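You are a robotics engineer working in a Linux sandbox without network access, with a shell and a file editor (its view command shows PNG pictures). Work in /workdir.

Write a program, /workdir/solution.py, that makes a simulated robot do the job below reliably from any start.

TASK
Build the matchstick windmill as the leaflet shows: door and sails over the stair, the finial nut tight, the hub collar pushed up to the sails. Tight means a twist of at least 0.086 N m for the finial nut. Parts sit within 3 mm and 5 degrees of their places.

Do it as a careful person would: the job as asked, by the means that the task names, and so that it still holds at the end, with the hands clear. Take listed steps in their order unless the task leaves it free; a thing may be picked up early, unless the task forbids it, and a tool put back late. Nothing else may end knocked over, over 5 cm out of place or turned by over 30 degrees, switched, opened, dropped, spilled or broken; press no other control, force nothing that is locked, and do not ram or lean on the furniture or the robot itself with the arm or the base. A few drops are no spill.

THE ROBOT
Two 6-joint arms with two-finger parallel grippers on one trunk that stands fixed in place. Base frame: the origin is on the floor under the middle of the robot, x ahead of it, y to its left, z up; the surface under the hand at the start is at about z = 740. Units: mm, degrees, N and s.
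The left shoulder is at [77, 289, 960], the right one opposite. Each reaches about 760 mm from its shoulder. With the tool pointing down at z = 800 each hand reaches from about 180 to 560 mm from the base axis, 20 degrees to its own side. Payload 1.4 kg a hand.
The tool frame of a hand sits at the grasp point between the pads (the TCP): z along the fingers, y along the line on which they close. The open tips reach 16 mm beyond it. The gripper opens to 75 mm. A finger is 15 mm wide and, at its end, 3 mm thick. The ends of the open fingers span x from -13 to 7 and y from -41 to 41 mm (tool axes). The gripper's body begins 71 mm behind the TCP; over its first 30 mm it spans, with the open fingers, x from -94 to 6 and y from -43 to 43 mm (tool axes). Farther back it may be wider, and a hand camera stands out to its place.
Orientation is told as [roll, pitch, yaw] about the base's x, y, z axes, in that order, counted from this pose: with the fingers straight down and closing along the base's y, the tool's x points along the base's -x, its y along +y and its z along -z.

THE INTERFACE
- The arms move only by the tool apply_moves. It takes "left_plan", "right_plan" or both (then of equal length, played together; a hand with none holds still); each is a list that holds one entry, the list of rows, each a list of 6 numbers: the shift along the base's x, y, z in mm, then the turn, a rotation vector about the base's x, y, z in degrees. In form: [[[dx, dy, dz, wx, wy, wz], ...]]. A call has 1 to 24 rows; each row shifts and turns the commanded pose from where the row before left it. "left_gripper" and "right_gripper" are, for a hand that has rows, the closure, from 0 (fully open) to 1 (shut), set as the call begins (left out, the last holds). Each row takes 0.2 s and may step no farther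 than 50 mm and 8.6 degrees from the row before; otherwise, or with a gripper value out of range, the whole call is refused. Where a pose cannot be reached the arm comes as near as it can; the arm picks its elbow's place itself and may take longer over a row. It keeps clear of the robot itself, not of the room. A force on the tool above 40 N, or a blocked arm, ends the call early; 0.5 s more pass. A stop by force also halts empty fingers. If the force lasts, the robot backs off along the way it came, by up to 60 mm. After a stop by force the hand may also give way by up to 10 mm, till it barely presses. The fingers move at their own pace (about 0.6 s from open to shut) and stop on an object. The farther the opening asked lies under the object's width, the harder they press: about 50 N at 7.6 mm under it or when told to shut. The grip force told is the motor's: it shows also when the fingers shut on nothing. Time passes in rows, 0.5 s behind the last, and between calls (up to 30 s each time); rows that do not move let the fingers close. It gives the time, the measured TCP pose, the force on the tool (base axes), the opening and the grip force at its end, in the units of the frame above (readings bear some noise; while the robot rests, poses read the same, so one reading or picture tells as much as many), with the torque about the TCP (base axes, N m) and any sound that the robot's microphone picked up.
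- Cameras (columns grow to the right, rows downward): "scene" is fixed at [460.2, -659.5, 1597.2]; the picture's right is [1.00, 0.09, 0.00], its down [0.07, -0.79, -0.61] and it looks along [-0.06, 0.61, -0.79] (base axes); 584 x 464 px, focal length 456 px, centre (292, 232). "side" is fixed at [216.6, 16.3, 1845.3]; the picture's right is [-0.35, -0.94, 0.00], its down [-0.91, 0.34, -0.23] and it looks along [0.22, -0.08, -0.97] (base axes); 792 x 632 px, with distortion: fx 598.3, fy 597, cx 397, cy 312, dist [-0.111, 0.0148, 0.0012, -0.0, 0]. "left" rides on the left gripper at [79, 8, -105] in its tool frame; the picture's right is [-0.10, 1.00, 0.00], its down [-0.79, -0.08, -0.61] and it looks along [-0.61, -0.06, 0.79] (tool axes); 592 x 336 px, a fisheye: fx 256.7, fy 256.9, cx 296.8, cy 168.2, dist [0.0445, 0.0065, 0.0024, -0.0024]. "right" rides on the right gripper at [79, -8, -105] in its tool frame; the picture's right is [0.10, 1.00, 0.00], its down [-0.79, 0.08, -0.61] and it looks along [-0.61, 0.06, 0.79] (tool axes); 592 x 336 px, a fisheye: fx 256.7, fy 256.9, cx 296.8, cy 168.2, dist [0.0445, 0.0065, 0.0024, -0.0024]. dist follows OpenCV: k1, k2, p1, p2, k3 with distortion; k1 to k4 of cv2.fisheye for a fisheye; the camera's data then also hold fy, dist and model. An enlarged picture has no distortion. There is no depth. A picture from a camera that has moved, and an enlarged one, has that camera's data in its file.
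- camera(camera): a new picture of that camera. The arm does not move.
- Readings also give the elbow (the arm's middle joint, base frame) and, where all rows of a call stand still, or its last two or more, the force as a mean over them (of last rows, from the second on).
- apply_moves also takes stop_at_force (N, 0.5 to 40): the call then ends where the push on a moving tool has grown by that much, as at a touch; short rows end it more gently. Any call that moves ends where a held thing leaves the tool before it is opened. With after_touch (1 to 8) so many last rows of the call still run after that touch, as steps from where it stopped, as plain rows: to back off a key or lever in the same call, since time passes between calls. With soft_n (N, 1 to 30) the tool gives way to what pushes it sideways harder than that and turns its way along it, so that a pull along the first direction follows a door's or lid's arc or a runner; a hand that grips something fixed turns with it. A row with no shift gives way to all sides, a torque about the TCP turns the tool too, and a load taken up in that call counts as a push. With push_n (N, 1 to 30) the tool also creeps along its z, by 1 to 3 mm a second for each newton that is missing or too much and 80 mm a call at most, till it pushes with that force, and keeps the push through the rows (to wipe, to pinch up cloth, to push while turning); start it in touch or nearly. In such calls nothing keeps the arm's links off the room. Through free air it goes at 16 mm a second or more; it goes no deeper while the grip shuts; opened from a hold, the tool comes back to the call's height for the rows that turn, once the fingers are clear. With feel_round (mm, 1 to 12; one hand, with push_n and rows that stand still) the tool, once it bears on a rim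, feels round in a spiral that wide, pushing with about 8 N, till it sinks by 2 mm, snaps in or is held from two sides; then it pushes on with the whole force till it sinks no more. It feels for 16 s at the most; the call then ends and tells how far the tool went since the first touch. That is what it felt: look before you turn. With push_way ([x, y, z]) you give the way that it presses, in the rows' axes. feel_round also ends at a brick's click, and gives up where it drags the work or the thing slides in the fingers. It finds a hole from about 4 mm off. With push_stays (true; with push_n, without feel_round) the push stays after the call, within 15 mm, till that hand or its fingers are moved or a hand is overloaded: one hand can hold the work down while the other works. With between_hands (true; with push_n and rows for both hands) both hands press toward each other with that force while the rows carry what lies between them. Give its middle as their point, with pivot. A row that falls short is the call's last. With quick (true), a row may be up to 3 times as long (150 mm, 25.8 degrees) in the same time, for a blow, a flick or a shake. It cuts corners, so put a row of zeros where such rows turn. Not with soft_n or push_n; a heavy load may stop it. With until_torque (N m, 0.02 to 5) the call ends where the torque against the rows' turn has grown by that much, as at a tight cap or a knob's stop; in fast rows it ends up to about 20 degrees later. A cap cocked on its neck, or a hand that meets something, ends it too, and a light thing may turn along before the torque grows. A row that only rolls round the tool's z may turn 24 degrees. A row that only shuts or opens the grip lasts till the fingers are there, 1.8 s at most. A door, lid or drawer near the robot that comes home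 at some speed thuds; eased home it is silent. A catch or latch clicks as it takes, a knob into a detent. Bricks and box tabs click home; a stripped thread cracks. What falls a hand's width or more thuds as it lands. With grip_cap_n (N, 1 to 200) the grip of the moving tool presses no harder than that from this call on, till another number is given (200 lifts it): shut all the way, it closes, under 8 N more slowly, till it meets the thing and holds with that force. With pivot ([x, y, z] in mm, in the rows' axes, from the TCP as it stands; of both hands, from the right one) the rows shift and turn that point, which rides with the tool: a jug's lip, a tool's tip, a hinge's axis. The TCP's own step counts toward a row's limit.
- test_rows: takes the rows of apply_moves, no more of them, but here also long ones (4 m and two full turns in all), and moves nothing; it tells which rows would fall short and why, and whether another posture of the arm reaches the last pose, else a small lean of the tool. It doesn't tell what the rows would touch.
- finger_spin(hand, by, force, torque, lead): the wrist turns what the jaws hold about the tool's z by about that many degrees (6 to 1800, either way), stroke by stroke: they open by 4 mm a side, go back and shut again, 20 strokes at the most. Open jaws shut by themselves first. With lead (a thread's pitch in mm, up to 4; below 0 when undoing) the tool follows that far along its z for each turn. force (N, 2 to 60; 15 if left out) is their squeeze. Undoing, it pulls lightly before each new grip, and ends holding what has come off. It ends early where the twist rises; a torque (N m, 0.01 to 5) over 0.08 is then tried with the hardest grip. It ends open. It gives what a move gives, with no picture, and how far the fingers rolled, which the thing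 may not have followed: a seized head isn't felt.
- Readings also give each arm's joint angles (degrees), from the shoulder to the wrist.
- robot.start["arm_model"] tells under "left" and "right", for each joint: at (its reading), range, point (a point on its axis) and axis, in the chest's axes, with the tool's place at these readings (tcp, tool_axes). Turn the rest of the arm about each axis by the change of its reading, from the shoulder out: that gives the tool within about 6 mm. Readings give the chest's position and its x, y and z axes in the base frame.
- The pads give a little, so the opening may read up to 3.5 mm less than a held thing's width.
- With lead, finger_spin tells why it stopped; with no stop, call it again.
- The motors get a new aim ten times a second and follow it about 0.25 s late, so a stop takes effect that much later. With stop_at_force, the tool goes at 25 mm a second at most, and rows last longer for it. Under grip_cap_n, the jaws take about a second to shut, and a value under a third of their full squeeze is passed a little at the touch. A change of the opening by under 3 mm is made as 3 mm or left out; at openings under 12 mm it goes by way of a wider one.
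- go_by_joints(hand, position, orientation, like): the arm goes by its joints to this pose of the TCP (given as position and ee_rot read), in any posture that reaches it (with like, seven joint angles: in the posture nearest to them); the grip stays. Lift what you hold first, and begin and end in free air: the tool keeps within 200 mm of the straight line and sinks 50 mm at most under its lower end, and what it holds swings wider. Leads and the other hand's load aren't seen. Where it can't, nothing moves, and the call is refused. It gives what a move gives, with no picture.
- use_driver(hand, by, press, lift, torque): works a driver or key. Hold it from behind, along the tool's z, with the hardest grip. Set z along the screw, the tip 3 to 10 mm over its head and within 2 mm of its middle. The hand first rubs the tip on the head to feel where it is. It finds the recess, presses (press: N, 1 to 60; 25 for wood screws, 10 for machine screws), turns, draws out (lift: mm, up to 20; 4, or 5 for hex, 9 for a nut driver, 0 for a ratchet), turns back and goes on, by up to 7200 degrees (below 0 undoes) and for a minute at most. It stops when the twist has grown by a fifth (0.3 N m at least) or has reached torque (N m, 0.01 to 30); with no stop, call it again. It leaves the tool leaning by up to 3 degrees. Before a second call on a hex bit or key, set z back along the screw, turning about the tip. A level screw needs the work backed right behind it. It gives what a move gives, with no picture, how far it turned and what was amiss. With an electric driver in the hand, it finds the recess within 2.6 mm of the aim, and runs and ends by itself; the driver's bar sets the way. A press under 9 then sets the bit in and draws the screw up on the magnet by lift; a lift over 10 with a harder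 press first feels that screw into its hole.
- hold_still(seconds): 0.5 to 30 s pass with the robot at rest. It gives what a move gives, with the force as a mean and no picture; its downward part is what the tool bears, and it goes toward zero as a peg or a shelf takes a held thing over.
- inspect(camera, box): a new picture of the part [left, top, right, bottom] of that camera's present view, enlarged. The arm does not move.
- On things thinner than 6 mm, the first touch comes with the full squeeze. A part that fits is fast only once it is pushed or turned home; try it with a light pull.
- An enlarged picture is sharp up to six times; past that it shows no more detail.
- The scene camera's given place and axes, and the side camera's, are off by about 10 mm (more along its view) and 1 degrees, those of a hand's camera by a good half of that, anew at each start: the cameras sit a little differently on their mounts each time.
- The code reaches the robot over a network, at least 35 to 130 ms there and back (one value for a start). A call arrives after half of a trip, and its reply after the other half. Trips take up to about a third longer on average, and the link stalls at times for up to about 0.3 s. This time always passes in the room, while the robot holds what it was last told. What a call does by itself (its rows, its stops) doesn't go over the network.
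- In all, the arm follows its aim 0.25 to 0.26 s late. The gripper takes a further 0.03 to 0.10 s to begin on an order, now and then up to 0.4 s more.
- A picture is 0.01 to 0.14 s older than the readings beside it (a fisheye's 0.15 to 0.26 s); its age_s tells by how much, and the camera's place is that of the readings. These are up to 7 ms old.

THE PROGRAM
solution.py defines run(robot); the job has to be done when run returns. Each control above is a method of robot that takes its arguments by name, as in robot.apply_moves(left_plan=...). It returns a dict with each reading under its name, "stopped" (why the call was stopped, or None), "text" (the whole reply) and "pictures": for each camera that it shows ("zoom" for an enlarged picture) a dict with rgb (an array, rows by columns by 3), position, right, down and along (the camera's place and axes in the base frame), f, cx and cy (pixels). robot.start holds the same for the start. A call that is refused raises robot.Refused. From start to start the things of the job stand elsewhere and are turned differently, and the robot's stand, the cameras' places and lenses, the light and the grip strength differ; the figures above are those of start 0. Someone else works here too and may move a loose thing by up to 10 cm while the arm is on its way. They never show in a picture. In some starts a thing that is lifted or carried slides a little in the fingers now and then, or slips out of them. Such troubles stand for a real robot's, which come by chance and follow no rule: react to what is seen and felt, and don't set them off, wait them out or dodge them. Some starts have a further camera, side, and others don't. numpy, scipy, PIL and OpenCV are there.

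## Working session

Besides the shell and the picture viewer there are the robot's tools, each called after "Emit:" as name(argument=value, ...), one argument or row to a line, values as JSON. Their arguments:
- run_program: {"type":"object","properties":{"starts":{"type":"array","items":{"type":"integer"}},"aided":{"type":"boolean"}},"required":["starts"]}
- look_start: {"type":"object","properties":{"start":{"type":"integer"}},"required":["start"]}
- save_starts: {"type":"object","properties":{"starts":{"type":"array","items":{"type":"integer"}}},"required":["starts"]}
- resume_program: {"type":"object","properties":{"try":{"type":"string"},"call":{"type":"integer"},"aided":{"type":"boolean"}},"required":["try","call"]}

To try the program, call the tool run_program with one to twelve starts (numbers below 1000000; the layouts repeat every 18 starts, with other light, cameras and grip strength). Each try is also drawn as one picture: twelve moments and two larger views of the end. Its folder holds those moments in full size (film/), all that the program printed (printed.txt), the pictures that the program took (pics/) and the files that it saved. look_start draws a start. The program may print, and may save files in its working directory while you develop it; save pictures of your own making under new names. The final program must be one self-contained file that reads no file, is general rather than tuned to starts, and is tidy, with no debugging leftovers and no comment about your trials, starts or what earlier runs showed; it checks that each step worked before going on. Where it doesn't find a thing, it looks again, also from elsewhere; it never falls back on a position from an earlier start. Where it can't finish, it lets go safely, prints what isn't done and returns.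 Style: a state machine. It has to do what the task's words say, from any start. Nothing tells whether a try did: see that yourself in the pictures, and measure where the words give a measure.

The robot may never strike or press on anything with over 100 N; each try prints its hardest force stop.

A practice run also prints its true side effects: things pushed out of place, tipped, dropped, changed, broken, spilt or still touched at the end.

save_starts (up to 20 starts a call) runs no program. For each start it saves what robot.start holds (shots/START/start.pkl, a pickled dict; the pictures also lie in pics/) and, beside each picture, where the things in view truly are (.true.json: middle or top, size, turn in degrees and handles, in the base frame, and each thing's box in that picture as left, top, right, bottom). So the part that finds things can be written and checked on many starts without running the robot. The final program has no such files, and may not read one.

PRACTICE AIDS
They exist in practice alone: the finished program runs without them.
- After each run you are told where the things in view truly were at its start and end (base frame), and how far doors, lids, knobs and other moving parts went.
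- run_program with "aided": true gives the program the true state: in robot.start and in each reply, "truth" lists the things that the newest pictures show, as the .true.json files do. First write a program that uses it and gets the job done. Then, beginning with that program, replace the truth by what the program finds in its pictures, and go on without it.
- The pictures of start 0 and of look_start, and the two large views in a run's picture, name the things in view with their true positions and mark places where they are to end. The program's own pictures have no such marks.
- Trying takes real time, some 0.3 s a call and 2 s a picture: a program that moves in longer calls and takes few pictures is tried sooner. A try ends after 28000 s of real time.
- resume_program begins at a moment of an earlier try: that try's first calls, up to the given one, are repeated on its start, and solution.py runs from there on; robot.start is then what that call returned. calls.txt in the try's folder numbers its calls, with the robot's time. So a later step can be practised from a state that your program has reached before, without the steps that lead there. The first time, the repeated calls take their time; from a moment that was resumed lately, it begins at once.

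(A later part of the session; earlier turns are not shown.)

```bash
cd /workdir && wc -l src/*.py && ls dev runs | head -120
```

```text
   121 src/a_geometry.py
   176 src/b_arm.py
   137 src/c_shapes.py
   116 src/d_kit.py
   372 src/e_vision.py
   102 src/f_space.py
   230 src/g_hand.py
   400 src/h_scene.py
   258 src/i_parts.py
   236 src/j_plan.py
   375 src/k_find.py
   283 src/l_work.py
   176 src/m_screw.py
   216 src/n_job.py
  3198 total
dev:
__pycache__
basic.py
cams3.py
dims.py
ed.py
errfit.py
ex.py
exp.py
exp_old.py
fitk.py
gen.py
grid0.py
grid1.py
grid2.py
kin.py
kin0.py
m.py
mont.py
pic.py
plans.sh
plot.py
sum.py
t1.py
t10.py
t11.py
t12.py
t13.py
t14.py
t15.py
t16.py
t17.py
t18.py
t2.py
t20.py
t21.py
t22.py
t23.py
t24.py
t25.py
t26.py
t27.py
t28.py
t29.py
t3.py
t30.py
t31.py
t32.py
t33.py
t34.py
t4.py
t5.py
t5b.py
t6.py
t7.py
t8.py
t9.py
tf.py
tf.sh
tf1.py
truth.py
x42.py

runs:
002_start0
003_start0
004_start0
005_start0
006_start0
007_start0
008_start0
009_start0
010_start0
011_start0
012_start0
013_start0
014_start0
015_start0
016_start0
017_start0
018_start0
019_start0
020_start0
021_start0
022_start0
023_start0
024_start0
025_start0
026_start0
027_start0
028_start0
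029_start0
030_start0
031_start0
032_start0
033_start0
033_start1
033_start2
033_start3
034_start0
035_start1
035_start10
035_start11
035_start13
035_start14
035_start16
035_start17
035_start5
035_start7
035_start8
036_start1
036_start17
037_start0
037_start1
037_start13
037_start8
038_start8
039_start20
039_start21
039_start26
```

```bash
cd /workdir && cat src/l_work.py
```

```text
from k_find import *

# ----------------------------------------------------------------------------
# Handling: taking a part, setting it down, and joining it to the mill
# ----------------------------------------------------------------------------

GRIP_FORCE = 25.0
SEATED = 0.9            # how far a part may fall short of its seat
# How far, between two looks, the ground may move, the tower's top, a part on it (upright or level) and a held part.
GROUND_PLAY, TOWER_PLAY = spread([0.5, 0.5, 0.1], [0.1, 0.1, 0.5]), spread([1, 1, 0.4], [1, 1, 2])
SEAT_PLAY = {False: spread(0.3, [0.7, 0.7, 1.5]), True: spread([1.5, 0.6, 0.6], 1.5)}
GRIP_PLAY = spread([1, 0.25, 1], [0.7, 2, 0.7])


class Fitter:
    """Takes parts and puts them together."""

    def __init__(self, scene, finder):
        self.scene, self.finder = scene, finder

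    def reach_in(self, hand, tool):
        """Goes from the stand-off to a grasp: first into line, then along the fingers."""
        near = tool @ shift(0, 0, -20)
        nearer = tool @ shift(0, 0, -4)
        hand.follow(hand.joints_along(np.vstack([straight(hand.tool, near, 6), straight(near, nearer, 4),
                                                 straight(nearer, tool, 1.1)])))

    def close_on(self, hand, part, width, force=GRIP_FORCE):
        hand.squeeze(force)
        note('closed', hand.opening, width)  #dev
        if not max(width - 4.5, 0.8) < hand.opening < width + 2.5:
            raise Trouble(f"the fingers have not closed on the {part.name} as they should")

    def grip(self, part, move, tool):
        """Goes in from the stand-off and closes the fingers on a part."""
        hand = move.hand
        self.reach_in(hand, tool)
        missed = gap(np.eye(4), inv(hand.tool) @ tool)
        note('missed', missed)  #dev
        if norm(missed[:3]) > 7:
            hand.back_off(BACK_OFF - norm(missed[:3]))
            raise Trouble(f"something keeps the fingers from the {part.name}")
        self.close_on(hand, part, move.grasp.width)
        hand.load = Load(part, move.grasp, small_motion(missed * [1, 0, 1, 0, 1, 0]) @ inv(move.grasp.tool))
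        part.holder, part.sighting, part.in_holder, part.handled = None, None, False, True

    def take(self, part, move):
        """Grips a part and lifts it."""
        scene, hand = self.scene, move.hand
        skew = inv(part.pose) @ move.source
        scene.park(scene.other(hand))
        scene.travel(hand, move.source @ move.grasp.tool @ shift(0, 0, -BACK_OFF), move.pick_opening)
        self.finder.confirm(hand, part)
        self.grip(part, move, part.pose @ skew @ move.grasp.tool)
        hand.glide(part.lift(part.pose) @ hand.tool)
        part.pose = hand.tool @ hand.load.pose
        self.check_load(hand)

    def grip_on_seat(self, part, move):
        """Grips a part that is on its way to its seat, with the other camera watching."""
        scene, hand = self.scene, move.hand
        scene.park(scene.other(hand))
        scene.travel(hand, part.pose @ move.grasp.tool @ shift(0, 0, -BACK_OFF), move.pick_opening)
        points = apply(np.array([part.goal(), part.pose]), part.skin.samples[:10]).reshape(-1, 3)
        scene.watch(scene.other(hand), points, [part, part.parent], [part.goal() @ move.grasp.tool])
        if self.check_seat(part, hand) is None:
            raise Missing(part)
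        self.grip(part, move, part.pose @ move.grasp.tool)

    def check_load(self, hand):
        part = hand.load.part
        centre = apply(hand.tool @ hand.load.pose, part.shape.centre)
        self.finder.sight_load(hand, [self.scene.look(hand, centre, part.shape.radius + 25)])

    def let_go(self, hand, opening):
        hand.grip(opening)
        hand.load = None
        hand.back_off(BACK_OFF)

    def set_down(self, move):
        """Leaves the held part on the mat."""
        hand, part = move.hand, move.hand.load.part
        self.scene.travel(hand, shift(LIFT * Z) @ move.target @ inv(hand.load.pose))
        self.check_load(hand)
        hand.glide(shift(8 * Z) @ move.target @ inv(hand.load.pose))
        hand.glide(shift(-1.5 * Z) @ move.target @ inv(hand.load.pose), 3)
        part.pose = self.finder.settle(part, (hand.tool @ hand.load.pose)[None])[0][0]
        self.let_go(hand, move.leave_opening)
        self.finder.confirm(hand, part)

    def get_clear(self, hand):
        """Takes a hand away from what it touches; it keeps a part unless that is caught on its seat."""
        hand.reset()
        if hand.load and hand.opening < max(hand.load.grasp.width - 6, 0.8):
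            hand.load.part.pose = hand.tool @ hand.load.pose
            hand.load.part.forget()
            hand.load = None
        if hand.load and not hand.load.part.is_caught():
            part, at = hand.load.part, hand.tool @ hand.load.pose
            if part.is_at_seat(at) or apply(at, part.shape.corners)[:, 2].min() < MAT_HEIGHT + 20:
                hand.glide(part.lift(at) @ hand.tool, 3)
            return
        if hand.reply[f"{hand.name}_grasp_force"] > 3:
            hand.grip(hand.opening + 12)
        hand.load = None
        if self.scene.room(hand, hand.tool[None])[0] < 12:
            hand.back_off(30)

    # Joining

    def views_of_joint(self, hand, part, at=None, strained=False):
        at = hand.tool @ hand.load.pose if at is None else at
        middle = (apply(at, part.shape.centre) + apply(part.goal(), part.mouth)) / 2
        radius = max(part.shape.radius + 25, 55)
        return [self.scene.look(hand, middle, radius, strained), self.scene.look(self.scene.other(hand), middle, radius)]

    def disturbances(self, part, pushed):
        """The ways in which the tower may have given way, likeliest first, each with a handicap."""
        scene, height = self.scene, part.parent.centre[2]
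        yield np.eye(4), 0
        for share in (0.5, 1) if part.level and pushed > 2 else ():
            yield scene.lean(share * pushed * part.way, height), 0.01
        for angle in (-6, 6, -12, 12, -18) if part.parent is not scene.ground else ():
            yield scene.twist(angle * DEG), 0.1

    def guess_joint(self, part, at, motion, view, reach, hand):
        """Guesses, by body, at a part, its parent, what else is on that, and the hand that holds it."""
        parent = part.parent
        play = (GROUND_PLAY if parent is self.scene.ground else TOWER_PLAY) * (reach / 2.5) ** 2
        guesses = {parent: Guess(parent.shape, motion @ parent.pose, play)}
        for other in self.scene.built_on(parent):
            guesses[other] = Guess(other.shape, motion @ other.pose, SEAT_PLAY[other.level], guesses[parent])
        if hand:
            guesses[hand] = Guess(hand.gripper().shape, view.tool, spread(0.25, 0.1), view)
            guesses[part] = Guess(part.shape, at, oriented(GRIP_PLAY, view.tool), guesses[hand])
        else:
            guesses[part] = Guess(part.shape, motion @ at, spread(1.5, 3), guesses[parent])
        return guesses

    def share_of_mill(self, part, fits):
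        """How well a part's parent, and what is on that, are seen."""
        own = [fits[body] for body in [part.parent, *self.scene.built_on(part.parent)]]
        return np.average([fit.share for fit in own], weights=[fit.expected + 1e-6 for fit in own])

    def fit_joint(self, part, at, views, reach, hand=None, pushed=0.0):
        """Fits a part together with the mill, however that has given way, and moves the views to match."""
        scene, tries = self.scene, []
        for motion, handicap in self.disturbances(part, pushed):
            if tries and max(tries)[0] > (0.55 if handicap > 0.05 else 0.8):
                break
            own = [copy.copy(view) for view in views]
            guesses = self.guess_joint(part, at, motion, own[0], reach, hand)
            below = [Body(body.shape, motion @ body.pose) if body in scene.parts and body.built else body
                     for body in scene.standing(guesses)]
            fits = dict(zip(guesses, fit_together(list(guesses.values()), own, below, reach)))
            tries.append((self.share_of_mill(part, fits) - handicap, len(tries), fits, own))
        *_, fits, own = max(tries)
        views[:] = own
        note('joint', part, at, fits, views)  #dev
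        return fits

    def take_over(self, part, fits, strained=False):
        """Notes the fitted poses. Under strain the mill gives way a little, so the parent's pose at rest is kept."""
        if not strained:
            self.scene.move(part.parent, fits[part.parent].pose)
        back = part.parent.pose @ inv(fits[part.parent].pose)
        for other in self.scene.built_on(part.parent):
            if fits[other].share > 0.4:
                self.scene.move(other, back @ fits[other].pose)
        self.scene.move(part, back @ fits[part].pose)

    def fit_held(self, hand, views, reaches, pushed):
        """Fits a held part at its joint, searching farther if need be; gives the fits and the views that go with them."""
        part, tries = hand.load.part, []
        for reach in reaches:
            own = list(views)
            fits = self.fit_joint(part, own[0].tool @ hand.load.pose, own, reach, hand, pushed)
            shares = fits[part].share, self.share_of_mill(part, fits), fits[hand].share
            tries.append((sum(shares), reach, fits, own))
            if min(shares[:2]) > 0.53:
                break
        return max(tries)[2:]

    def measure(self, hand, strained=False, thorough=False):
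        """Finds the held part and the mill from both cameras; tells by how much the mill has given way."""
        part, views = hand.load.part, self.views_of_joint(hand, hand.load.part, strained=strained)
        pushed = part.miss(part.pose)[0] - part.miss(views[0].tool @ hand.load.pose)[0] if strained else 0
        fits, views = self.fit_held(hand, views, (4 if strained or thorough else 2.5, 8), pushed)
        if thorough or fits[part].share < (0.3 if strained and part.level else 0.5):
            self.finder.sight_load(hand, [copy.copy(view) for view in views], thorough)
            fits, views = self.fit_held(hand, views, (2.5,), pushed)
        if fits[part].share < (0.3 if strained else 0.42) or self.share_of_mill(part, fits) < 0.42:
            raise Unseen(f"the {part.name} and its seat are not seen well")
        if fits[part].share > 0.5 or not strained:
            hand.load.pose = inv(views[0].tool) @ fits[part].pose
        if not strained:
            self.scene.adopt([hand, self.scene.other(hand)], views)
        given = norm(gap(part.parent.pose, fits[part.parent].pose)[:3])
        self.take_over(part, fits, strained)
        note('measured', part, strained)  #dev
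        return given

    def hold_at(self, hand, short):
        """The tool's pose that holds the part so far short of its seat."""
        return hand.load.part.goal(short) @ inv(hand.load.pose)

    def present(self, move):
        """Brings the held part before its seat and the other camera to watch, and checks how it is held."""
        scene, hand, part = self.scene, move.hand, move.hand.load.part
        meant = hand.load.pose = hand.load.pose @ inv(move.target) @ part.goal()
        scene.travel(hand, self.hold_at(hand, part.depth + HOVER))
        points = apply(np.array([part.goal(0), part.goal(part.depth + 4)]), part.skin.samples[:10])
        ends = [self.hold_at(hand, 0)] + [about(part.goal()[:3, 3], turn(Z, share * part.twist)) @ self.hold_at(hand, 0)
                                          for share in (0.5, 1) if part.twist]
        scene.watch(scene.other(hand), points.reshape(-1, 3), [part.parent], ends + [ends[-1] @ shift(0, 0, -BACK_OFF)])
        self.measure(hand, thorough=True)
        return meant

    def enter(self, hand):
        """Gets the held part's mouth past the tight place."""
        part, random = hand.load.part, self.finder.random
        for attempt in range(8):
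            for hover in (4.5, 7, 9):
                hand.glide(part.skew() @ self.hold_at(hand, part.depth + hover), 3)
                if part.entered(hand.tool @ hand.load.pose) < part.gate - part.depth - 2:
                    break
            self.measure(hand)
            gate, way = part.skew() @ part.goal(part.gate - 0.3), (part.skew() @ part.parent.pose)[:3, :3] @ part.way
            aside = np.cross(way, random.normal(size=3)) * 0.4 * (attempt > 2)
            hand.peck(apply(hand.load.pose, part.mouth), apply(gate, part.mouth) + aside, way, 4.5)
            note('peck', attempt, part.entered(hand.tool @ hand.load.pose), hand.force)  #dev
            if not part.level and 0 < part.entered(hand.tool @ hand.load.pose) < 3.5:
                hand.glide(self.hold_at(hand, part.gate - 6), 2)
            if part.entered(hand.tool @ hand.load.pose) > 1:
                self.measure(hand, strained=True)
                note('entered', part.entered(part.pose), hand.force)  #dev
                if part.entered(part.pose) > 1.5:
                    return
        raise Trouble(f"the {part.name} does not go on")

    def push_home(self, hand):
        """Slides the held part along, step by step, until it is at its seat or goes no farther."""
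        part, stalls, given = hand.load.part, 0, 0
        short = part.miss(part.pose)[0]
        while short > SEATED + 0.6 * stalls and stalls < 3:
            beyond = 0.5 + 1.5 * stalls + (not part.level)
            hand.glide(self.hold_at(hand, max(short - (9 if part.level else 40), -beyond)), 3)
            given = self.measure(hand, strained=True)
            before, short = short, part.miss(part.pose)[0]
            note('push', short, given, hand.force)  #dev
            stalls += before - short < 2
        if not part.is_caught():
            raise Trouble(f"the {part.name} does not slide on")
        if part.level and given > 3:
            hand.glide(self.hold_at(hand, short - 1), 3)

    def check_seat(self, part, hand):
        """Finds from both cameras how far a part that is not held falls short of its seat; None if it is not there."""
        expected = np.clip(0 if part.pose is None else part.miss(part.pose)[0], 0, part.depth)
        views, part.built = self.views_of_joint(hand, part, part.goal(expected)), False
        fits = self.fit_joint(part, part.goal(expected), views, 3)
        if self.share_of_mill(part, fits) > 0.42 and fits[part].share < 0.7:
            self.take_over(part, fits)
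            tries = [fit_shape(part.shape, part.goal(short), spread(1.5, 3), views, self.scene.standing([part]), 3)
                     for short in np.arange(0, part.depth + 2, 4)]
            best = max(tries, key=lambda fit: fit.share)
            if best.share > fits[part].share + 0.05:
                fits = self.fit_joint(part, best.pose, views, 2)
        if min(fits[part].share, self.share_of_mill(part, fits)) < 0.42 or fits[part].count < 15:
            part.forget()
            return None
        self.scene.adopt([hand, self.scene.other(hand)], views)
        self.take_over(part, fits)
        note('seat', part, *part.miss(part.pose))  #dev
        return part.miss(part.pose)[0]

    def face_seat(self, part):
        """Puts both cameras where they see a part's seat from different sides."""
        scene, points = self.scene, apply(part.goal(), part.skin.samples[:16])
        first, second = self.finder.random.permutation(scene.hands)
        scene.park(second)
        scene.face(first, points, [part], (230, 290, 360), self.finder.random.uniform(30, 70) * DEG)
        scene.watch(second, points, [part])
```

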